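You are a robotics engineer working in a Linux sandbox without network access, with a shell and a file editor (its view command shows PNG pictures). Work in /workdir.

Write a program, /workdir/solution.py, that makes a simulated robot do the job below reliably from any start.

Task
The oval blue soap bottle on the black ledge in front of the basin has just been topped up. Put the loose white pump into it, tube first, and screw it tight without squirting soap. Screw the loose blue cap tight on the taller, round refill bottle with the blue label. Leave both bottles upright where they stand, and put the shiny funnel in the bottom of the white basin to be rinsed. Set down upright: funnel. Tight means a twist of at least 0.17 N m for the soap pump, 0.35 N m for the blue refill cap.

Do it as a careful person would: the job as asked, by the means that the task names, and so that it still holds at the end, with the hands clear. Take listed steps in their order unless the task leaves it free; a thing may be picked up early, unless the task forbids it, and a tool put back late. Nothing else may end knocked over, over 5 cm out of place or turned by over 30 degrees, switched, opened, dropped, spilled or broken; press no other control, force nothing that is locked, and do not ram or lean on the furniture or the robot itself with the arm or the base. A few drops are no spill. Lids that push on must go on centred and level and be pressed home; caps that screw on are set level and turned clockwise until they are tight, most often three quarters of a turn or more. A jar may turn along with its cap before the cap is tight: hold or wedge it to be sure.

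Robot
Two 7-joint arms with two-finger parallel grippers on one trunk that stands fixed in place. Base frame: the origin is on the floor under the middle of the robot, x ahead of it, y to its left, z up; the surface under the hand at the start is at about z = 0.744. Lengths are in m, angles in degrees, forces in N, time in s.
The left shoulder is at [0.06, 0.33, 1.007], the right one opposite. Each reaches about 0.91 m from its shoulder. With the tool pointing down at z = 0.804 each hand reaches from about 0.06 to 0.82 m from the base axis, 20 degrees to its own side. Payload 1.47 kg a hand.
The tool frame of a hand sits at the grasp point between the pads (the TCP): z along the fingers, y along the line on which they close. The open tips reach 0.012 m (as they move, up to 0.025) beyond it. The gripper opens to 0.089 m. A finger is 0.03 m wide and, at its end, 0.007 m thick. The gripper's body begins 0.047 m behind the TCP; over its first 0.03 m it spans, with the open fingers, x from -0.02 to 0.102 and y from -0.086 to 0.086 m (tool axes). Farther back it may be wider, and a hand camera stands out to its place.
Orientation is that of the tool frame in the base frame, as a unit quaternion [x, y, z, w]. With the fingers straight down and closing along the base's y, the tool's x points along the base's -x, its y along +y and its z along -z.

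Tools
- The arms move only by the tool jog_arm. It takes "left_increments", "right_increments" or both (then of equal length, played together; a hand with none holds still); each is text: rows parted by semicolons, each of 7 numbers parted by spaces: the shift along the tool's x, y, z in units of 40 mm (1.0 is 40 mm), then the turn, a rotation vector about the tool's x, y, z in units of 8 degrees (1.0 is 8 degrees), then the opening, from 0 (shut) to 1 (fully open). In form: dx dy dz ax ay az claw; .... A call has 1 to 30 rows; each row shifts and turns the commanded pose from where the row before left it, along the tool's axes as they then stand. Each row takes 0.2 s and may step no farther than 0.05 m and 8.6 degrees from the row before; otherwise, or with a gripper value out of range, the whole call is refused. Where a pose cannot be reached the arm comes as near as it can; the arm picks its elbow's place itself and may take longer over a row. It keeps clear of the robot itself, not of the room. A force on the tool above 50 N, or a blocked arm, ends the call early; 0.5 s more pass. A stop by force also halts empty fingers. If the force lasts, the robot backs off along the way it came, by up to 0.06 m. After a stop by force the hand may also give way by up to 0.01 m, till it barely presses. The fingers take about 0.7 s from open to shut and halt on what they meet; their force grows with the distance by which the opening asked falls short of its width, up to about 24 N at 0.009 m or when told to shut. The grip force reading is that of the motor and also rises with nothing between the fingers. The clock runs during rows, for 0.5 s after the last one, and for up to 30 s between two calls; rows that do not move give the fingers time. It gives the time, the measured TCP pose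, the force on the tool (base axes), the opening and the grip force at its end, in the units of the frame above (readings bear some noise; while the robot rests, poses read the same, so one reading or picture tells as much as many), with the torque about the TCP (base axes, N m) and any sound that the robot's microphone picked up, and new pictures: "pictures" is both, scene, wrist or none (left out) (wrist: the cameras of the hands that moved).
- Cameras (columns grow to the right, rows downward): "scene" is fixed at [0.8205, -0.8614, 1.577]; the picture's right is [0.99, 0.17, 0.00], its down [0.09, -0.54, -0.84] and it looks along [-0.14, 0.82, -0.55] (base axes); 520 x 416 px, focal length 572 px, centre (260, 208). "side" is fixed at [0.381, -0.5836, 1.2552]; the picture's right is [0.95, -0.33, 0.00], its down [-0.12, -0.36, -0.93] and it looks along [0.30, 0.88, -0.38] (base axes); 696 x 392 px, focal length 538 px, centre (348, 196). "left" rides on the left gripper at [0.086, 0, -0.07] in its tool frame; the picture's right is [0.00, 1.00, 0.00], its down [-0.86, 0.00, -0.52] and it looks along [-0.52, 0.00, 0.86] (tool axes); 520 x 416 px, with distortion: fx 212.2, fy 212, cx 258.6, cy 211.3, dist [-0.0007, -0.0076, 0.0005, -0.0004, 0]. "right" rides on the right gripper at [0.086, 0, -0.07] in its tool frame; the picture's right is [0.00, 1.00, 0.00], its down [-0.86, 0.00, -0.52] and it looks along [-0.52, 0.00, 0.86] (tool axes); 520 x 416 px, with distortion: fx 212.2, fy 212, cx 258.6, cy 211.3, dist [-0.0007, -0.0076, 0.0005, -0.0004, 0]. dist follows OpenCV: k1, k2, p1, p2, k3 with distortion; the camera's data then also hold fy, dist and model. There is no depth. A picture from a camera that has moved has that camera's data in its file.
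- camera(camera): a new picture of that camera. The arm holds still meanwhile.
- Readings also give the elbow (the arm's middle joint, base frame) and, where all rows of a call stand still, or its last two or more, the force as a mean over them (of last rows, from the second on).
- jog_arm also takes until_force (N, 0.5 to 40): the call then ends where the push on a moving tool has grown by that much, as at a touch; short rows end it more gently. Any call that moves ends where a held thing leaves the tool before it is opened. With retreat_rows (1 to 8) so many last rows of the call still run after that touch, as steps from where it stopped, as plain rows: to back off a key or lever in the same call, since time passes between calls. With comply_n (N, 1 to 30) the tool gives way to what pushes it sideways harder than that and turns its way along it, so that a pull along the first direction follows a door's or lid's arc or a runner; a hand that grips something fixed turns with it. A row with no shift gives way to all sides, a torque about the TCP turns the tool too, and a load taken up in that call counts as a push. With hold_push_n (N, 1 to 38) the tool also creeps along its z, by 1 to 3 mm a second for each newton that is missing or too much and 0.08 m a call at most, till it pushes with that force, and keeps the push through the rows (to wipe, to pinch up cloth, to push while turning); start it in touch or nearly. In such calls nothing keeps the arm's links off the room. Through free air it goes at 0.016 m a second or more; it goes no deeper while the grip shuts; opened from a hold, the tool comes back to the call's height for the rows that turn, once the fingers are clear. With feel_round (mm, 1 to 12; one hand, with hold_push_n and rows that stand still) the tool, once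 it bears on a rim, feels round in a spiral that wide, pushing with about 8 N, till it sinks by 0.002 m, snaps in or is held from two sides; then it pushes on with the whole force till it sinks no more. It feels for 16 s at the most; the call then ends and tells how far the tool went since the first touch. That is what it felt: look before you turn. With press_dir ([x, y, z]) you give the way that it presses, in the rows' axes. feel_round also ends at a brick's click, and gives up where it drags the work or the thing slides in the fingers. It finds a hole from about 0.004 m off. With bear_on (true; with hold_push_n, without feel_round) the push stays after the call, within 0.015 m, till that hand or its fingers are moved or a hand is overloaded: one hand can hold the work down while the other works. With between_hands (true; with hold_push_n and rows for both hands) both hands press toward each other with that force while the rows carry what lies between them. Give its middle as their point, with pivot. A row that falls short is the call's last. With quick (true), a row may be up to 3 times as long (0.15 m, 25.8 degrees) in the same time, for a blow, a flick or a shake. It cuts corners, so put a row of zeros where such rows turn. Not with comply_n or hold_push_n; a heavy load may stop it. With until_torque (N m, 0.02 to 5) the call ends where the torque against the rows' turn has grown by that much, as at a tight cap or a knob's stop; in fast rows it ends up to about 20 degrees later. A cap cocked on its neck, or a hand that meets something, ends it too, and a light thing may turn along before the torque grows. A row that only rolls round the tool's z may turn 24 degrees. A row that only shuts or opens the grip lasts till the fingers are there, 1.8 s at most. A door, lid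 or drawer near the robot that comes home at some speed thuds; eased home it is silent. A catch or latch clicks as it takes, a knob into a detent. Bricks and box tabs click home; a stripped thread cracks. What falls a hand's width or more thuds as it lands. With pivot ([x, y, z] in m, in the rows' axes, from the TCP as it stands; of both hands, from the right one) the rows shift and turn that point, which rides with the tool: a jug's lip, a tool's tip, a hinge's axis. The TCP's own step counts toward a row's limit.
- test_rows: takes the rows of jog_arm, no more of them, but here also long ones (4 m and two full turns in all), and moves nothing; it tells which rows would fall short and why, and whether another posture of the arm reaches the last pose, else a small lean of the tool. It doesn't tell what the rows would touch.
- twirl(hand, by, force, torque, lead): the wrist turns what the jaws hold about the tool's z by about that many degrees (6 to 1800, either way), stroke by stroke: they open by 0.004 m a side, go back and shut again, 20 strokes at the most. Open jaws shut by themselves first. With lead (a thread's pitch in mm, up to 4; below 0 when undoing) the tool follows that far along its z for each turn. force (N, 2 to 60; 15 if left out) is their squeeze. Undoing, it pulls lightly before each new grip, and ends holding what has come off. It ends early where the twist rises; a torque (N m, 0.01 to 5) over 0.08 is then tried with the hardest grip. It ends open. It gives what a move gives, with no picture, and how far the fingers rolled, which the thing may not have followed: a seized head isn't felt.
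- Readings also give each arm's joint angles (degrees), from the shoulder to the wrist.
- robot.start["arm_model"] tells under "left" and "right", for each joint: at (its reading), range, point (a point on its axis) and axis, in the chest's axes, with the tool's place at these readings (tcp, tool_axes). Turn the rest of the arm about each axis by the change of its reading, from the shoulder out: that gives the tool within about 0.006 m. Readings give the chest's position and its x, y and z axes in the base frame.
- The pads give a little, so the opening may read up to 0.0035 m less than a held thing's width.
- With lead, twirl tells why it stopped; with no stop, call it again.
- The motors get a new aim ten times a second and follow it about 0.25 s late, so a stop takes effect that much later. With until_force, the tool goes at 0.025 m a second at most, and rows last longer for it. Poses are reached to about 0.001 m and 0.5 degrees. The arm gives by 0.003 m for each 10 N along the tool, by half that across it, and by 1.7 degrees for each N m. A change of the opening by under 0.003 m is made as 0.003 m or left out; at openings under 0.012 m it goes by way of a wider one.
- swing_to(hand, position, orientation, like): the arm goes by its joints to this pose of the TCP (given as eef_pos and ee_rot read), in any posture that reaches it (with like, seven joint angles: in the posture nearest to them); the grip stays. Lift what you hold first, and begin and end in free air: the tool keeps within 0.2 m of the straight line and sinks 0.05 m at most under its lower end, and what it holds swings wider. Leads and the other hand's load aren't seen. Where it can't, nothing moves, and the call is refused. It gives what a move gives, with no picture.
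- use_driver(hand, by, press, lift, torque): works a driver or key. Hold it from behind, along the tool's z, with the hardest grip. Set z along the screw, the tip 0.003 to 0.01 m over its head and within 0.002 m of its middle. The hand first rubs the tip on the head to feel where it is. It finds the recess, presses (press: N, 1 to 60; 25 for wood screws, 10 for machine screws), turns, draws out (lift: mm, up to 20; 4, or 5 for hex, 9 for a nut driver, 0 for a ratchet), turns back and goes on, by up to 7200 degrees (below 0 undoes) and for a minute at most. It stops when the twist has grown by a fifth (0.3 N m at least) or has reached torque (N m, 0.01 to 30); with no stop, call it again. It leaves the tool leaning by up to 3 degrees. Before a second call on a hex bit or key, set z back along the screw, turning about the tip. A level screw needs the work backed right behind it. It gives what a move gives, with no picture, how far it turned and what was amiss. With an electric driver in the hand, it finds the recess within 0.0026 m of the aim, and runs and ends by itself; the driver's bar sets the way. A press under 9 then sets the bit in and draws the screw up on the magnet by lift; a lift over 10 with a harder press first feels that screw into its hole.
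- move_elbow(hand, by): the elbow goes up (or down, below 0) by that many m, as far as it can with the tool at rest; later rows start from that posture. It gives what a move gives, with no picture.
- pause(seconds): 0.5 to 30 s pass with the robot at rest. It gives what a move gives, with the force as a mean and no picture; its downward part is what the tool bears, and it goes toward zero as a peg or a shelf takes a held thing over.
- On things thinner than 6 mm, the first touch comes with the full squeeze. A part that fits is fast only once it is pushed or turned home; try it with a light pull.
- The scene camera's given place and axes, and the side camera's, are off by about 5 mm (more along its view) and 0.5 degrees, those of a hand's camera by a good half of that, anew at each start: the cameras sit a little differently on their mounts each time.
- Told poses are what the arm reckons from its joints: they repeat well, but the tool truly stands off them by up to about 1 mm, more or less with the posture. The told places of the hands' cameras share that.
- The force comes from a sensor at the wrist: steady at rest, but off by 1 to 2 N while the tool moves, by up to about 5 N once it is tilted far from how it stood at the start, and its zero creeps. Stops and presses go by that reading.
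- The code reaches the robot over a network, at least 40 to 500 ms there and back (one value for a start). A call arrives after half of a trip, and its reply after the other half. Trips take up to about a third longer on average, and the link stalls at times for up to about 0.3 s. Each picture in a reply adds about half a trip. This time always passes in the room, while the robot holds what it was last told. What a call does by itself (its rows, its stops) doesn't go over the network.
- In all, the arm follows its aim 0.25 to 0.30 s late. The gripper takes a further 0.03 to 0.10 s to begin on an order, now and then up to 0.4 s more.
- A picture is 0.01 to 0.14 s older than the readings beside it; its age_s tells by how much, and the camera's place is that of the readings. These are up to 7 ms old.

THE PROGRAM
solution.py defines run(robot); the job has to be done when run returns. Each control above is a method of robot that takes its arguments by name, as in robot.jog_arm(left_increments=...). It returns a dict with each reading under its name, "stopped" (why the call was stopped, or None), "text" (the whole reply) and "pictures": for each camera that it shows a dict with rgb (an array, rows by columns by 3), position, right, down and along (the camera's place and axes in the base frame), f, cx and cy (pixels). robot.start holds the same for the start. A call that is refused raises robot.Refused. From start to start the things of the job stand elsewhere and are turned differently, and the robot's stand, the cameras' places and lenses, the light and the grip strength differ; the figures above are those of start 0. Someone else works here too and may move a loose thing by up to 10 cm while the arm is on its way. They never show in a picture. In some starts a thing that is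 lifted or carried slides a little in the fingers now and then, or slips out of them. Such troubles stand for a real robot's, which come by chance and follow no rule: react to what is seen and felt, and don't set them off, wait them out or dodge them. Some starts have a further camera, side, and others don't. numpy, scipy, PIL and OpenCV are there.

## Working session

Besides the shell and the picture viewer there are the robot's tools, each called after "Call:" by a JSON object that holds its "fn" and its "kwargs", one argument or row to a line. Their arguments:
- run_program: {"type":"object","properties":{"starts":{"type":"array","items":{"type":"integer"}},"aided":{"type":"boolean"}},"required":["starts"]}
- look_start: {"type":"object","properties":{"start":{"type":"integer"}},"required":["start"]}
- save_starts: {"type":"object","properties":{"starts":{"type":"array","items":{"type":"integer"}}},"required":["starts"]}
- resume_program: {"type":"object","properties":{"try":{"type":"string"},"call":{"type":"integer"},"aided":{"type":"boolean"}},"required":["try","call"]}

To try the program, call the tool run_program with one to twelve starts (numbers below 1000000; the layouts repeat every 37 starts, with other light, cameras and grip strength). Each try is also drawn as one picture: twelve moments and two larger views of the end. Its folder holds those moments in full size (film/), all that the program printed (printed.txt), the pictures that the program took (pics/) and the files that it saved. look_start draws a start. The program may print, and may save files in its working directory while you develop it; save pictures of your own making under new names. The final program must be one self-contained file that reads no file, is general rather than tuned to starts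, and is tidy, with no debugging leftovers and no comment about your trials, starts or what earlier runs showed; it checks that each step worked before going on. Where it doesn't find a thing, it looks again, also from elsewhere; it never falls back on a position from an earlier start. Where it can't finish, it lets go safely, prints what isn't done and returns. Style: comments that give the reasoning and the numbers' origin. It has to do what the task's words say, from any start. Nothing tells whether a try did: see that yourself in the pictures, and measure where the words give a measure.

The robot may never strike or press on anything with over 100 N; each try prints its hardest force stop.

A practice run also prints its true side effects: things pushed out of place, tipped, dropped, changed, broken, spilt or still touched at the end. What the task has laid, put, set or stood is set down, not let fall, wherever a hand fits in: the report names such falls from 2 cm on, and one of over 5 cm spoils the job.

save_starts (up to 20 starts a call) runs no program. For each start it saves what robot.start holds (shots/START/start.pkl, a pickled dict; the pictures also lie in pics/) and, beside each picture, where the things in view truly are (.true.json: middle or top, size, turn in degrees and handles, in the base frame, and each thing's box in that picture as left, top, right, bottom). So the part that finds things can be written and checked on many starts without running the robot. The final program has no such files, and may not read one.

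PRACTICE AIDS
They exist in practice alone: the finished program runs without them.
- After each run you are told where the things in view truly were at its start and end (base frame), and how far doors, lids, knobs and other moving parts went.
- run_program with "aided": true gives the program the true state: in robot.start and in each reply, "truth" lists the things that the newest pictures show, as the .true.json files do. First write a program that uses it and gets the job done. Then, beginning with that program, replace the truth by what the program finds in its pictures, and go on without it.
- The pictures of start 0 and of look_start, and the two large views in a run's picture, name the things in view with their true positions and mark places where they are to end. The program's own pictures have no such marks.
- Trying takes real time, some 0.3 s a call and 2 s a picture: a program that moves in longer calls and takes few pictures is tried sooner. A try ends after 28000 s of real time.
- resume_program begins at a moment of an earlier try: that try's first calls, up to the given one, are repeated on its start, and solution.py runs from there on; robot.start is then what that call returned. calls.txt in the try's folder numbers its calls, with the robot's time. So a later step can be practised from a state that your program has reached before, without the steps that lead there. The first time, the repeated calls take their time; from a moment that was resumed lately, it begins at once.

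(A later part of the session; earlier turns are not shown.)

```bash
cd /workdir && cat dev/parts/30_rig.py dev/parts/35_view.py
```

```text
POSTURE_RANGE = np.radians([(-110, -60, -110, 0, -150, -80, -175), (110, 100, 110, 160, 150, 130, 175)])
TRAVEL_COST = np.array([1, 1, 1, 1, 0.7, 0.7, 0.2])
LEAST_GAP = 0.003
REST = {"left": np.radians([-42, -38, 30, 100, 15, 108, 0]), "right": np.radians([5, -30, 0, 110, 0, 100, 0])}


class Rig:
    """The robot with what it knows of its surroundings."""

    def __init__(self, robot):
        self.robot = robot
        self.reading = robot.start
        self.arms = {hand: Arm(robot.start, hand) for hand in OTHER}
        self.claw = {hand: 1.0 for hand in OTHER}
        self.held = {hand: None for hand in OTHER}
        self.mount = {}
        self.room = None
        self.things = {}
        self.way_back = None
        self.turned = {top: 0 for top in BOTTLE}
        self.random = np.random.default_rng(0)

    def tool(self, hand):
        return pose(self.reading[hand + "_eef_pos"], Rotation.from_quat(self.reading[hand + "_ee_rot"]).as_matrix())

    def joints(self, hand):
        return np.radians(self.reading[hand + "_joint angles"])

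    def opening(self, hand):
        return self.reading[hand + "_gripper_width"]

    def twist(self, hand, centre):
        """The torque on the hand about the upright through `centre`."""
        lever = self.tool(hand)[:3, 3] - centre
        return self.reading[hand + "_wrist_torque"][2] + np.cross(lever, self.reading[hand + "_contact_force"])[2]

    def call(self, control, **arguments):
        self.reading = getattr(self.robot, control)(**arguments)
        for hand, held in self.held.items():
            if held and self.claw[hand] == 0 and self.opening(hand) < 0.5 * WIDTH[held[0]]:
                self.things[held[0]], self.held[hand] = self.holding(hand), None
                if not self.on_bottle(held[0]):
                    del self.things[held[0]]
                raise Unfinished("the %s slipped out of the fingers" % held[0])
        return self.reading["stopped"]

    def holding(self, hand):
        return self.tool(hand) @ self.held[hand][1]

    def where(self):
        """The poses of the known things, those in the hands included."""
        return {**self.things, **{held[0]: self.holding(hand) for hand, held in self.held.items() if held}}

    def axis(self, bottle, z):
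        return np.r_[self.things[bottle][:2, 3], z]

    def on_bottle(self, top):
        """Whether the pump or the cap is on its bottle, or so placed that it would sink onto it."""
        if top not in self.things or BOTTLE.get(top) not in self.things:
            return False
        off = self.where()[top][:3, 3] - self.axis(BOTTLE[top], SEAT_Z[top])
        return np.linalg.norm(off[:2]) < 0.012 and abs(off[2]) < (0.1 if top == "pump" else 0.02)

    def carried(self, hand, opening=None, held=None):
        balls = hand_balls(self.opening(hand) if opening is None else opening)
        held = held or self.held[hand]
        return np.r_[balls, balls_of(*held)] if held else balls

    def gaps(self, hand, centres, radii, ignore):
        other = OTHER[hand]
        near, sizes = self.arms[other].balls(self.joints(other)[None], self.carried(other))
        in_hand = [held[0] for held in self.held.values() if held]
        near = np.vstack([np.c_[near[0], sizes]] + [balls_of(name, T) for name, T in self.things.items()
                                                    if name not in ignore and name not in in_hand])
        gaps = (cdist(centres.reshape(-1, 3), near[:, :3]) - near[:, 3]).min(1).reshape(len(centres), -1) - radii
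        return np.minimum(gaps, room_clearance(self.room, centres, radii, FIXTURES if self.things else FIXTURES + CLUTTER))

    def clearance(self, hand, Q, carried, ignore=()):
        centres, radii = self.arms[hand].balls(Q, carried)
        own = np.linalg.norm(centres[:, 14:, None] - centres[:, None, :9], axis=3) - radii[14:, None] - radii[:9]
        return np.minimum(self.gaps(hand, centres, radii, ignore).min(1), own.min((1, 2)) - 0.054)

    def rate(self, hand, Q, poses, carried, ignore=()):
        """Follows the poses from each posture as jog_arm does; gives the last postures and the least margins."""
        arm = self.arms[hand]
        margin = np.full(len(Q), 0.02)
        Q = Q.copy()
        for T in [poses[0]] + [T for A, B in zip(poses, poses[1:]) for T in between(A, B, 0.025, 15)]:
            live = margin > -0.01
            if not live.any():
                break
            Q[live], ease = arm.solve(Q[live], T, 4)
            spare = np.degrees(np.minimum(Q[live] - arm.low, arm.high - Q[live]).min(1)) - 3
            bent = np.degrees(Q[live, 3]) - 27
            margin[live] = np.min([margin[live], self.clearance(hand, Q[live], carried, ignore),
                                   spare / 500, bent / 1000, (ease - 0.03) / 2], 0)
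        return Q, margin

    def postures(self, hand, T, n=60):
        arm = self.arms[hand]
        seeds = np.r_[self.joints(hand)[None], self.random.uniform(*POSTURE_RANGE, (n, 7))]
        Q, ease = arm.solve(seeds, T, 30)
        return Q[(ease > 0) & np.all((POSTURE_RANGE[0] <= Q) & (Q <= POSTURE_RANGE[1]), 1)]

    def choose(self, hand, options, carried, ignore=()):
        """Of options (penalty, poses), the one and the posture with the best margin: (margin, index, posture)."""
        bounds = []
        for penalty, poses in options:
            centres = np.array([place(T, carried[:, :3]) for T in poses])
            bounds.append(min(0.02, self.gaps(hand, centres, carried[:, 3], ignore).min()))
        best = (-np.inf, -1, None, None)
        for index in sorted(range(len(options)), key=lambda i: options[i][0] - bounds[i]):
            penalty, poses = options[index]
            if bounds[index] < LEAST_GAP or bounds[index] - penalty < best[0] + 0.004:
                continue
            Q = self.postures(hand, poses[0])
            if len(Q):
                margin = self.rate(hand, Q, poses, carried, ignore)[1]
                travel = np.linalg.norm((Q - self.joints(hand)) * TRAVEL_COST, axis=1)
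                score = margin - penalty - 0.002 * travel - (margin < LEAST_GAP)
                i = np.argmax(score)
                if score[i] > best[0]:
                    best = (score[i], margin[i], index, Q[i])
        return best[1:]

    def route(self, hand, goal, margin):
        arm, carried, start = self.arms[hand], self.carried(hand), self.joints(hand)
        ends = np.array([start, goal])
        least = np.minimum(self.clearance(hand, ends, carried), 0.02) - 0.003
        lowest = arm.forward(ends)[0][:, 2].min() - 0.02

        def free(a, b):
            Q = np.linspace(a, b, 2 + int(np.abs(b - a).sum() / 0.05))
            need = np.minimum((least + 0.05 * np.linalg.norm(Q[:, None] - ends, axis=2)).min(1), margin)
            return arm.forward(Q)[0][:, 2].min() > lowest and all((self.clearance(hand, Q[k::4], carried) > need[k::4]).all() for k in range(min(4, len(Q))))

        if free(start, goal):
            return [goal]
        trees = [[[start]], [[goal]]]
        for attempt in range(400):
            mine, theirs = trees[attempt % 2], trees[1 - attempt % 2]
            aim = np.clip(start + self.random.uniform() * (goal - start) + self.random.normal(0, 0.15 + attempt / 300, 7),
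                          arm.low + 0.1, arm.high - 0.1)
            branch = min(mine, key=lambda way: np.linalg.norm(way[-1] - aim))
            new = branch[-1] + (aim - branch[-1]) * min(1, 0.7 / np.linalg.norm(aim - branch[-1]))
            if not free(branch[-1], new):
                continue
            mine.append(branch + [new])
            link = min(theirs, key=lambda way: np.linalg.norm(way[-1] - new))
            if free(new, link[-1]):
                way = (mine[-1] + link[::-1])[::-1 if attempt % 2 else 1]
                short, i = [], 0
                while i < len(way) - 1:
                    i = next(j for j in range(len(way) - 1, i, -1) if j == i + 1 or free(way[i], way[j]))
                    short.append(way[i])
                return short
        return None

    def swing(self, hand, goal):
        for margin in (0.02, 0.015, 0.01, 0.007):
            way = self.route(hand, goal, margin) or []
            hops = [q for a, b in zip([self.joints(hand)] + way, way)
                    for q in np.linspace(a, b, 2 + int(np.abs(b - a)[:6].max() / 0.8))[1:]]
            if hops and all(self.hop(hand, q) for q in hops):
                return True
        return False

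    def hop(self, hand, q):
        tcp, R = self.arms[hand].forward(q[None])[:2]
        try:
            stopped = self.call("swing_to", hand=hand, position=list(tcp[0]), like=list(np.degrees(q)),
                                orientation=list(Rotation.from_matrix(R[0]).as_quat()))
        except self.robot.Refused:
            poses, now = [self.tool(hand), pose(tcp[0], R[0])], self.joints(hand)
            if self.rate(hand, now[None], poses, self.carried(hand))[1][0] < 0.005:
                return np.abs(q - now).max() > 0.6 and self.hop(hand, (now + q) / 2) and self.hop(hand, q)
            stopped = self.jog(hand, poses[1:])
        if stopped:
            raise Unfinished(stopped)
        return np.abs(self.joints(hand) - q).max() < 0.25

    def jog(self, hand, poses, opening=None, step=0.03, degrees=8, rest=0, **options):
        if opening is not None:
            self.claw[hand] = opening / OPEN
        path = [self.tool(hand)]
        for T in poses:
            path += between(path[-1], T, step, degrees)
        path = path[1:] + [path[-1]] * rest
        while path:
            A, rows = self.tool(hand), []
            while path and len(rows) < 29:
                for B in between(A, path.pop(0), 0.045, 8.5):
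                    D = np.linalg.inv(A) @ B
                    spin = Rotation.from_matrix(D[:3, :3]).as_rotvec(degrees=True)
                    rows.append(" ".join("%.5f" % v for v in [*D[:3, 3] / 0.04, *spin / 8, self.claw[hand]]))
                    A = B
            stopped = self.call("jog_arm", **{hand + "_increments": "; ".join(rows)}, **options)
            if stopped:
                return stopped
        return None

    def move(self, hand, poses, opening=None, **options):
        stopped = self.jog(hand, poses, opening, **options)
        if stopped:
            raise Unfinished("the %s arm was %s" % (hand, stopped))

    def grip(self, hand, opening):
        self.move(hand, [], opening, rest=1)
        return self.opening(hand)

    def go(self, hand, options, opening=None, ignore=()):
        """Brings the hand to the first pose of the best option, in a posture fit for the rest; gives its poses."""
        carried = self.carried(hand, opening)
        if opening is not None and opening < self.opening(hand) - 0.002:
            self.grip(hand, opening)
        for attempt in range(5):
            margin, index, q = self.choose(hand, options, carried, ignore)
            if margin < LEAST_GAP:
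                continue
            (penalty, poses), now = options[index], self.carried(hand)
            options[index] = (penalty + 0.005, poses)
            start, goal = self.tool(hand), poses[0]
            need = min(0.015, self.clearance(hand, np.array([self.joints(hand), q]), now).min() - 0.003)
            top = max(start[2, 3], goal[2, 3], 0.98)
            for vias in ([], [backed(start, 0.04), backed(goal, 0.04)], [shifted(T, (top - T[2, 3]) * UP) for T in (start, goal)]):
                Q, on_the_way = self.rate(hand, self.joints(hand)[None], [start] + vias + [goal], now)
                if on_the_way[0] > need and self.rate(hand, Q, poses, carried, ignore)[1][0] > 0.7 * margin:
                    self.move(hand, vias + [goal])
                    break
            else:
                if not self.swing(hand, q):
                    continue
            self.move(hand, [goal], opening)
            if self.rate(hand, self.joints(hand)[None], poses, carried, ignore)[1][0] > min(0.5 * margin, 0.01 - 0.002 * attempt):
                return poses
        raise Unfinished("the %s arm finds no free way" % hand)

    def way_up(self, hand, height, ignore=()):
        balls, poses = self.carried(hand), [self.tool(hand)]
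        nudges = np.array([(x, y, a) for x in (0, -1, 1) for y in (0, -1, 1) for a in (0, -1, 1)])
        while poses[-1][2, 3] < poses[0][2, 3] + height:
            rise = 0.003 if len(poses) < 4 else 0.01
            tries = [shifted(about(poses[-1][:3, 3], 1.5 * a) @ poses[-1], [0.003 * x, 0.003 * y, rise]) for x, y, a in nudges]
            gaps = self.gaps(hand, np.array([place(T, balls[:, :3]) for T in tries]), balls[:, 3], ignore)
            cost = np.sum(np.maximum(0, 0.012 - gaps) ** 3, 1) + 3e-8 * np.abs(nudges).sum(1)
            poses.append(tries[np.argmin(cost)])
        return poses

    def picture(self, camera):
        return self.robot.camera(camera=camera)["pictures"][camera]


class View:
    """A picture, the camera that took it, and what hides the things from that camera."""

    def __init__(self, picture, camera=None):
        axes = Rotation.from_matrix(np.column_stack([picture[k] for k in ("right", "down", "along")])).as_matrix()
        self.camera = pose(picture["position"], axes) if camera is None else camera
        self.focal = np.array([picture["f"], picture.get("fy", picture["f"])])
        self.centre = np.array([picture["cx"], picture["cy"]]) - 0.5
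        self.lens = picture.get("dist", np.zeros(5))
        rgb = np.asarray(picture["rgb"], np.float32)
        root = np.sqrt((rgb + 3) / (np.percentile(rgb, 95, axis=(0, 1)).astype(np.float32) + 3))
        looks = np.dstack([root.mean(2), root[..., 2] - root[..., 0]])
        self.looks = {reach: cv2.GaussianBlur(looks, (0, 0), 0.6 * reach) for reach in (1, 2, 3, 4, 8)}
        self.cover = np.full(rgb.shape[:2], 9, np.float32)
        self.cover[:3] = self.cover[-3:] = self.cover[:, :3] = self.cover[:, -3:] = 0

    def project(self, P):
        """Pixels and depths; what is behind the camera or far off its axis gets a depth of 99."""
        C = (P - self.camera[:3, 3]) @ self.camera[:3, :3]
        depth = np.maximum(C[..., 2], 0.01)
        x, y = np.clip(C[..., 0] / depth, -2.5, 2.5), np.clip(C[..., 1] / depth, -2.5, 2.5)
        k1, k2, p1, p2, k3 = self.lens
        r = np.minimum(x * x + y * y, 3)
        bulge = 1 + r * (k1 + r * (k2 + r * k3))
        u = x * bulge + 2 * p1 * x * y + p2 * (r + 2 * x * x)
        v = y * bulge + 2 * p2 * x * y + p1 * (r + 2 * y * y)
        return (np.stack([u, v], -1) * self.focal + self.centre).astype(np.float32), np.where(C[..., 2] > 0.01, depth, 99)

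    def without(self, parts):
        """This view with convex parts entered into its map of the nearest thing at each pixel."""
        view = copy.copy(self)
        for part in parts:
            pixels, depth = self.project(part)
            if np.median(depth) < 9:
                layer = np.full_like(view.cover, 9)
                hull = cv2.convexHull(np.rint(pixels).astype(np.int32))
                cv2.fillConvexPoly(layer, hull, float(np.median(depth)))
                cv2.polylines(layer, [hull], True, float(np.median(depth)), 4)
                view.cover = np.minimum(view.cover, layer)
        return view

    def outline(self, shape, T, spacing):
        """Samples of the outline of a shape at T: points in its own frame, outward normals in the picture, looks."""
        hulls, samples = [], []
        for points, look in shape:
            pixels = self.project(place(T, points))[0]
            order = cv2.convexHull(pixels, returnPoints=False)[:, 0]
            order = np.r_[order, order[0]]
            sides = np.diff(pixels[order], axis=0)
            way = np.r_[0, np.cumsum(np.linalg.norm(sides, axis=1))]
            marks = np.arange(spacing / 2, way[-1], spacing)
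            along = sides[np.searchsorted(way, marks) - 1]
            hulls.append(pixels[order])
            samples.append(np.column_stack([*(np.interp(marks, way, c) for c in np.c_[points, pixels][order].T),
                                            along[:, ::-1] * (1, -1) / np.linalg.norm(along, axis=1, keepdims=True),
                                            np.tile(look, (len(marks), 1))]))
        kept = [row for i, rows in enumerate(samples) for row in rows
                if np.ptp(shape[i][0][:, 2]) == 0 or all(cv2.pointPolygonTest(hull, tuple(row[3:5] + row[5:7]), False) < 0
                                                         for j, hull in enumerate(hulls) if j != i)]
        kept = np.reshape(kept, (-1, 11))
        return kept[:, :3], kept[:, 5:7].astype(np.float32), kept[:, 7:].astype(np.float32)

    def support(self, outline, poses, reach):
        """For each pose and sample: how well an edge shows there (-1 to 1); not a number where it is out of sight."""
        points, normals, look = outline
        if not len(points):
            return np.zeros((len(poses), 0))
        pixels, depth = self.project(points @ poses[:, :3, :3].transpose(0, 2, 1) + poses[:, None, :3, 3])
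        inner, outer = (cv2.remap(self.looks[reach], pixels + side * reach * normals, None, cv2.INTER_LINEAR) for side in (-1, 1))
        light, blue = np.moveaxis(inner - outer, 2, 0)
        tint = blue * np.minimum(inner, outer)[..., 0] ** 3
        edge = look[:, 0] * light + look[:, 1] * blue + look[:, 2] * np.abs(light) + np.maximum(0, look[:, 3] * tint)
        return np.where(cv2.remap(self.cover, pixels, None, cv2.INTER_NEAREST) > depth, edge / (np.abs(edge) + 0.1), np.nan)


def moved(T, steps, frame):
    """T shifted (m) and turned (radians) by each row of steps, along and about the axes of `frame`."""
    D = np.tile(np.eye(4), (len(steps), 1, 1))
    D[:, :3, :3], D[:, :3, 3] = Rotation.from_rotvec(steps[:, 3:]).as_matrix(), steps[:, :3]
    return frame @ D @ np.linalg.inv(frame) @ T


def supports(views, outlines, poses, reach):
    return np.hstack([view.support(outline, poses, reach) for view, outline in zip(views, outlines)])


def fit(shape, start, spread, views, frame=None, reaches=(4, 2, 1)):
    """The pose near `start` whose outline the views show best, and the support of the samples in sight."""
    frame = pose(start[:3, 3]) if frame is None else frame
    spread = np.array(spread, float) * np.repeat([0.001, math.pi / 180], 3)
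    random = np.random.default_rng(0)
    T, best, scatter = start, np.zeros(6), np.eye(6)
    for reach in reaches:
        outlines = [view.outline(shape, T, 1 + reach) for view in views]
        for _ in range(7 if reach == 1 else 3):
            tries = best + random.normal(size=(160, 6)) @ np.linalg.cholesky(scatter).T * (spread > 0)
            edges = supports(views, outlines, moved(start, tries * spread, frame), reach)
            elite = tries[np.argsort(0.25 * np.sum(tries ** 2, 1) - np.nansum(edges - 0.2, 1))[:20]]
            scatter = 0.25 * scatter + 0.75 * (elite - best).T @ (elite - best) / len(elite) + 1e-6 * np.eye(6)
            best = elite.mean(0)
        T = moved(start, best[None] * spread, frame)[0]
    edges = supports(views, [view.outline(shape, T, 1 + reach) for view in views], T[None], reach)
    return T, edges[np.isfinite(edges)]


def scan(shape, anchors, half, step, views, reach):
    """Tries the shape on a level grid round each anchor; gives each anchor's best pose, the best ones first."""
    line = np.arange(-half, half + step / 2, step)
    shifts = np.array([pose([x, y, 0]) - np.eye(4) for x in line for y in line])
    found = []
    for T in anchors:
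        edges = supports(views, [view.outline(shape, T, 1 + reach) for view in views], T + shifts, reach)
        score = np.nansum(edges - 0.2, 1)
        found.append((score.max(), T + shifts[score.argmax()]))
    return [T for _, T in sorted(found, key=lambda entry: -entry[0])]
```

```bash
cd /workdir && cat dev/parts/40_sight.py dev/parts/60_run.py; cat dev/exp.sh dev/devtail.py dev/off.py
```

```text
SPHERE = rings([(1000 * math.sin(a), 1000 * math.cos(a)) for a in np.radians(range(-75, 76, 30))], 12)
CELLS = ([(x, y, LEDGE_Z) for x in (-0.275, -0.215, -0.155) for y in np.arange(-0.47, 0.26, 0.06)]
         + [(x, y, LEDGE_Z) for x in (-0.455, -0.395, -0.335, -0.095, -0.035) for y in (-0.41, -0.35, -0.29)]
         + [(x, y, BASIN_Z) for x in (-0.09, -0.03, 0.03, 0.09) for y in np.arange(-0.15, 0.16, 0.06)])
LYING = [pose([0, 0, 0.0145], turn(UP, yaw) @ turn([0, 1, 0], 90) @ turn(UP, spin))
         for yaw in range(0, 360, 10) for spin in (76, -76)]
STANCES = {"pump": LYING, "soap": [pose([0, 0, 0], turn(UP, yaw)) for yaw in range(0, 180, 15)]}
CORES = {"pump": [(0.0145 * (SPHERE + UP), BRIGHT)]}
CLEARLY = {"soap": 0.32, "refill": 0.44, "pump": 0.5, "cap": 0.5, "funnel": 0.47}
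STILL_THERE = {"soap": 0.22, "refill": 0.22, "pump": 0.45, "cap": 0.42, "funnel": 0.3}
SLIDES = {"pump": (3, 0.5, 4, 4, 3, 0.5), "cap": (3.5, 0.5, 4, 0.5, 3, 0.5), "funnel": (3.5, 0.5, 4, 0.5, 1, 0.5)}


def shows(edges, least):
    return len(edges) >= 25 and edges.mean() > least


def look(rig, hand):
    """The view of a hand's camera, less the grippers and the other arm."""
    other = OTHER[hand]
    grippers = [place(rig.tool(side), part) for side in OTHER for parts in finger_shape(rig.opening(side)) for part in parts]
    balls = hand_balls(rig.opening(other))
    centres, radii = rig.arms[other].balls(rig.joints(other)[None], balls[balls[:, 2] < -0.06])
    return View(rig.picture(hand), rig.tool(hand) @ rig.mount[hand]).without(
        grippers + [c + r * SPHERE for c, r in zip(centres[0], radii)])


def calibrate(rig, hand):
    """Finds the camera's true place on the hand from the dark fingers in front of the white basin."""
    T, (blades, joints) = rig.tool(hand), finger_shape(rig.opening(hand))
    view = View(rig.picture(hand)).without([place(T, part) for part in joints])
    view.cover = np.where(view.cover < 9, 0, view.cover)
    seen, edges = fit([(part, DARK) for part in blades], T, (2.5, 2.5, 4, 0.3, 0.3, 0.3), [view], view.camera, (8, 4, 2, 1, 1))
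    rig.mount[hand] = np.linalg.inv(seen if shows(edges, 0.5) else T) @ view.camera
    return shows(edges, 0.5)


def apart(rig, name, views):
    """The views less all known things but this one."""
    parts = [place(T, points) for other, T in rig.where().items() if other != name for points, _ in SHAPES[other]]
    return [view.without(parts) for view in views]


def find_basin(rig, views):
    """Places the room by the basin's outline; tells whether it showed."""
    if rig.room is None:
        grid = [pose([x, y, 0]) for x in np.arange(0.55, 1.2, 0.1) for y in np.arange(-0.2, 0.6, 0.1)]
        room, edges = fit(BASIN, scan(BASIN, grid, 0.05, 0.01, views, 4)[0], (8, 8, 0, 0, 0, 1), views, reaches=(8, 4))
    else:
        room, edges = fit(BASIN, rig.room, (10, 10, 0, 0, 0, 1), views, reaches=(8, 4, 2, 1))
    if shows(edges, 0.3):
        rig.room = room
    return shows(edges, 0.3)


def free_spot(rig, name, T):
    balls = balls_of(name, T)
    others = [balls_of(other, P) for other, P in rig.where().items() if other != name]
    room = room_clearance(rig.room, balls[:, :3], np.minimum(balls[:, 3], balls[:, 2] - LEDGE_Z)).min()
    return room > -0.015 and all((cdist(balls[:, :3], near[:, :3]) - balls[:, 3:] - near[:, 3]).min() > -0.01 for near in others)


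def find(rig, name, views):
    """Searches the ledge, the counter and the basin for a thing."""
    views, shape, found = apart(rig, name, views), SHAPES[name], []
    for spot in scan(CORES.get(name, shape), [rig.room @ pose(cell) for cell in CELLS], 0.03, 0.004, views, 3)[:8]:
        T = scan(shape, [spot @ stance for stance in STANCES.get(name, [np.eye(4)])], 0.008, 0.002, views, 2)[0]
        T, edges = fit(shape, T, (4, 4, 0, 0, 0, 12 * (name in STANCES)), views)
        faint = name in ("pump", "funnel") and spot[2, 3] > LEDGE_Z
        if shows(edges, CLEARLY[name] * (0.75 if faint else 1)) and free_spot(rig, name, T):
            found.append((np.sum(edges - 0.2), T))
    if found:
        rig.things[name] = max(found, key=lambda entry: entry[0])[1]


def confirm(rig, name, views):
    """Refines the place of a thing that stands or lies about where it was; forgets it if it is seen to be gone."""
    views, shape = apart(rig, name, views), SHAPES[name]
    T = scan(shape, [rig.things[name]], 0.01, 0.002, views, 3)[0]
    T, edges = fit(shape, T, (3, 3, 0, 0, 0, 3 * (name == "pump")), views)
    if shows(edges, STILL_THERE[name]):
        rig.things[name] = T
    elif shows(edges, -1):
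        del rig.things[name]
        raise Unfinished("the %s is not where it was" % name)


def check_held(rig, hand, views):
    """Measures how the held thing sits in the fingers now."""
    name, T = rig.held[hand][0], rig.tool(hand)
    views = apart(rig, name, views)
    for attempt in range(3):
        start = rig.holding(hand)
        pads = pose(place(start, GRIP_Z[name] * UP), T[:3, :3])
        seen, edges = fit(SHAPES[name], start, SLIDES[name], views, pads, (8, 4, 2, 1)[name == "funnel":])
        if shows(edges, 0.25):
            rig.held[hand] = (name, np.linalg.inv(T) @ seen)
        if distance(start, rig.holding(hand)) < 0.005:
            return


def check_top(rig, top, views):
    """Measures the top on its bottle, and in the first view the nozzle's direction; forgets it if it is not there."""
    known = rig.things[top]
    level = pose(rig.axis(BOTTLE[top], min(known[2, 3], SEAT_Z[top] + 0.004)), turn(UP, azimuth(known[:3, 0])))
    T, edges = fit(COLLAR if top == "pump" else SHAPES[top], level, (2, 2, 4, 4, 4, 0), views, reaches=(8, 4, 2, 1))
    if not shows(edges, 0.3):
        del rig.things[top]
        raise Unfinished("the %s is not on its bottle" % top)
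    if T[2, 3] < SEAT_Z[top] + 0.003:
        T = pose(T[:3, 3], level[:3, :3])

    def score(degrees):
        P = T @ about(np.zeros(3), degrees)
        return np.nansum(views[0].support(views[0].outline(COLLAR + HEAD, P, 2), P[None], 1) - 0.5) + 3 * (abs(degrees) <= 10)

    rig.things[top] = T @ about(np.zeros(3), max(range(-180, 180, 5), key=score)) if top == "pump" else T


def persist(rig, step):
    """Tries a step up to five times, letting go in between; gives the last trouble, or None once it has worked."""
    troubles = (Unfinished, rig.robot.Refused)
    for attempt in range(5):
        try:
            return step(rig)
        except troubles as trouble:
            why = str(trouble)
        try:
            let_go(rig)
        except troubles:
            pass
    return why


def run(robot):
    rig = Rig(robot)
    why = persist(rig, survey)
    if why:
        print("Not done: the whole job, since %s." % why)
        return
    for step, aim in ((close_soap, "screwing the pump into the soap bottle"), (close_refill, "capping the refill bottle"),
                      (rinse_funnel, "putting the funnel into the basin"), (park, "taking the hands away")):
        why = persist(rig, step)
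        if why:
            print("Not done: %s, since %s." % (aim, why))
#!/bin/bash
# dev build: parts + logging tail (+ optional experiment file)
cd /workdir; cat dev/parts/[0-8]*.py dev/devtail.py "$@" > solution.py; python3 -m py_compile solution.py


# ---- dev helpers
import pickle, time, builtins, functools
np.set_printoptions(precision=4, suppress=True, linewidth=200)
LOG = []
_LOGF = open("log.txt", "w")
def print(*a):
    builtins.print(*a, file=_LOGF); _LOGF.flush()
    if str(a[0]).startswith(("!!", "Not done")): builtins.print(" ".join(map(str, a))[:150])
TRUE = {}; FRESH = set(); RIG = []
NAMES=dict(soap='blue soap bottle',refill='soap refill bottle',funnel='funnel',cap='blue refill cap',pump='soap pump')
def note_truth(r):
    if r.get("truth") is not None and r.get("pictures"): FRESH.clear()
    for t in r.get("truth") or []: TRUE[t["name"]] = t; FRESH.add(t["name"])
def true_at(name):
    if NAMES[name] not in FRESH: return None
    t=TRUE[NAMES[name]]; c=np.array(t['centre'])
    if name=='pump': return c-0.0475*unit(TRUE['soap pump head']['axis']) if 'soap pump head' in FRESH else None
    c=c-dict(soap=.061,refill=.086,funnel=.039,cap=.009)[name]*UP
    return c-0.0065*heading(t['yaw']) if name=='funnel' else c
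def err(name, T):
    c=true_at(name)
    return '' if c is None else 'ERR %s tilt %s' % (np.round((T[:3,3]-c)*1000,1), TRUE[NAMES[name]].get('tilt'))
_call = Rig.call
def call(self, control, **a):
    self.n = getattr(self, "n", 0) + 1
    h = a.get("hand") or ("left" if "left_increments" in a else "right")
    try: s = _call(self, control, **a)
    except self.robot.Refused as e: print("#%d refused" % self.n, control, h, str(e)[:200]); raise
    except Unfinished: print("#%d" % self.n, control, h, self.reading["text"][-400:]); raise
    r = self.reading; note_truth(r)
    extra = {k: v for k, v in a.items() if k not in ("hand", "left_increments", "right_increments", "position", "orientation", "like", "pictures", "press_dir")}
    print("#%d %.1f %s %s" % (self.n, r["t"], control, h), extra or "", r[h + "_eef_pos"], "q", [round(v) for v in r[h + "_joint angles"]],
          "dq %.0f" % np.abs(np.array(a["like"]) - r[h + "_joint angles"]).max() if "like" in a else "",
          "F", r[h + "_contact_force"], "M", r[h + "_wrist_torque"], "w", r[h + "_gripper_width"], r[h + "_grip_force"], s or "",
          [l for l in r["text"].split("\n") if not l.startswith(("t:", "left_", "right_", "chest", "left joints", "right joints", "stopped in", "stops so"))] or "")
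    return s
Rig.call = call
def snap(self, cam, tag=""):
    r = self.robot.camera(camera=cam); note_truth(r); self.n = getattr(self, "n", 0) + 1
    LOG.append(dict(n=self.n, tag=tag, cam=cam, pic=r["pictures"][cam], read={k: v for k, v in self.reading.items() if k not in ("pictures", "truth")}, truth=r.get("truth"),
                    things=dict(self.things), room=self.room, held=dict(self.held), mounts=dict(self.mount), claw=dict(self.claw), turned=dict(self.turned), way_back=self.way_back))
    print("#%d snap" % self.n, cam, tag)
    return r["pictures"][cam]
Rig.picture = snap
LAST = []
_shows = shows
def shows(edges, least):
    if least > 0: LAST.append("%.2f/%d" % (edges.mean() if len(edges) else 0, len(edges)))
    return _shows(edges, least)
def traced(f, name_of):
    def g(rig, *a):
        name = name_of(rig, *a); old = rig.where().get(name); LAST.clear()
        try: return f(rig, *a)
        finally:
            T = rig.where().get(name)
            print("   " + f.__name__, name, " ".join(LAST), "" if T is None else "%s az %.0f tilt %.1f" % (T[:3, 3], azimuth(T[:3, 0]), tilt(T)),
                  "" if T is None or old is None else "d %s" % np.round((T - old)[:3, 3] * 1000, 1), "" if T is None else err(name, T), rig.room[:2, 3] if name == 'basin' and rig.room is not None else "")
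    return g
find, confirm, check_top = (traced(f, lambda rig, name, *a: name) for f in (find, confirm, check_top))
check_held = traced(check_held, lambda rig, hand, *a: rig.held[hand][0])
find_basin = traced(find_basin, lambda *a: 'basin'); calibrate = traced(calibrate, lambda rig, hand: hand)
def announced(f):
    def g(rig, *a):
        print("==", f.__name__, *[x for x in a if isinstance(x, str)], "cpu %.0f" % time.process_time())
        try: r = f(rig, *a)
        except (Unfinished, rig.robot.Refused) as e:
            if f.__name__ in ("survey", "close_soap", "close_refill", "rinse_funnel", "let_go"):
                print("!! #%d" % rig.n, f.__name__, e); rig.picture('scene')
            raise
        if f.__name__ == "stroke": print("stroke", r[0], rig.turned[a[1]] + r[0], round(r[1], 2))
        return r
    return g
for _n in "survey close_soap close_refill rinse_funnel let_go take thread_tube seat hold regrip stroke".split(): globals()[_n] = announced(globals()[_n])
_run = run
def run(robot):
    note_truth(robot.start)
    try: _run(robot)
    finally: print('cpu', time.process_time()); pickle.dump(LOG, open("log.pkl", "wb"))
import glob,pickle,json,time,sys
for f in sorted(glob.glob('/workdir/dev/parts/[0-8]*.py')): exec(compile(open(f).read(),f,'exec'))
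np.set_printoptions(precision=3,suppress=True,linewidth=200)
class Fake:
    class Refused(Exception): pass
    def __init__(s,n):
        s.start=pickle.load(open(f'/workdir/shots/{n}/start.pkl','rb')); s.r=dict(s.start); s.arms={h:Arm(s.start,h) for h in OTHER}; s.t=0; s.hops=0
        for h in OTHER: s.set(h,np.radians(s.r[h+'_joint angles']))
        s.start=dict(s.r)
    def set(s,h,q):
        p,R=s.arms[h].forward(q[None])[:2]; s.r=dict(s.r)
        s.r.update({h+'_joint angles':list(np.degrees(q)),h+'_eef_pos':list(p[0]),h+'_ee_rot':list(Rotation.from_matrix(R[0]).as_quat()),'t':s.t}); return s.r
    def swing_to(s,hand,position,orientation,like):
        s.t+=2; s.hops+=1; return s.set(hand,np.radians(like))
    def jog_arm(s,left_increments=None,right_increments=None,**k):
        h='left' if left_increments else 'right'; q=np.radians([s.r[h+'_joint angles']]); p,R=s.arms[h].forward(q)[:2]; T=pose(p[0],R[0]); s.t+=0.7
        for row in (left_increments or right_increments).split(';'):
            v=np.array(row.split(),float); T=T@pose(v[:3]*0.04,Rotation.from_rotvec(v[3:6]*8,degrees=True).as_matrix()); q,ok=s.arms[h].solve(q,T,5); s.t+=0.2
            if not ok[0]: s.short=getattr(s,'short',0)+1
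        s.set(h,q[0]); s.r[h+'_gripper_width']=max(v[6]*OPEN,s.width if hasattr(s,'width') else 0); return s.r
def truth(n):
    T={}
    for f in glob.glob(f'/workdir/shots/{n}/pics/*.true.json'):
        for t in json.load(open(f))['things']: T[t['name']]=t
    return T
def true_world(T):
    B=np.array(T['basin']['top'])*[1,1,0]
    th={}
    for k,n in dict(soap='blue soap bottle',refill='soap refill bottle',funnel='funnel').items():
        th[k]=pose([*T[n]['centre'][:2],LEDGE_Z],turn(UP,T[n]['yaw']))
    th['cap']=pose(B+[-0.266,0.07,LEDGE_Z])
    u=heading(71.3);x=unit(heading(161.3)-0.25*UP)
    th['pump']=pose(B+[-0.228,-0.055,0.7585]-0.0475*u,np.column_stack([x,np.cross(-u,x),-u]))
    return pose(B),th
def rig_for(n):
    r=Rig(Fake(n)); r.room,r.things=true_world(truth(n)); return r
def setq(r,h,q):
    r.reading=dict(r.reading); r.reading[h+'_joint angles']=list(np.degrees(q))

def why(r,h,q,car,ign=()):
    C,R=r.arms[h].balls(q[None],car);C=C[0];o=OTHER[h]
    N,S=r.arms[o].balls(r.joints(o)[None],r.carried(o)); out={}
    d=cdist(C,N[0])-S-R[:,None]; out['arm']=(round(d.min(),3),np.unravel_index(d.argmin(),d.shape))
    d=room_clearance(r.room,C,R); out['room']=(round(d.min(),3),d.argmin(),place(np.linalg.inv(r.room),C[d.argmin()]))
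    for n,T in r.things.items():
        b=balls_of(n,T); d=cdist(C,b[:,:3])-b[:,3]-R[:,None]; out[n]=(round(d.min(),3),d.min(1).argmin())
    d=cdist(C[14:],C[:9])-R[14:,None]-R[:9]; out['own']=round(d.min()-0.06,3)
    return str({k:v for k,v in out.items() if (v if k=='own' else v[0])<0.02}).replace('np.float64','').replace('np.int64','')
def rig_from(run,n,k=-1):
    L=pickle.load(open(f'/workdir/runs/{run}/log.pkl','rb')); e=L[k]; r=rig_for(n)
    for h in OTHER:
        r.robot.set(h,np.radians(e['read'][h+'_joint angles'])); r.robot.r[h+'_gripper_width']=e['read'][h+'_gripper_width']
    r.reading=r.robot.r; r.things=e['things']; r.room=e['room']; r.held=e['held']; return r
```

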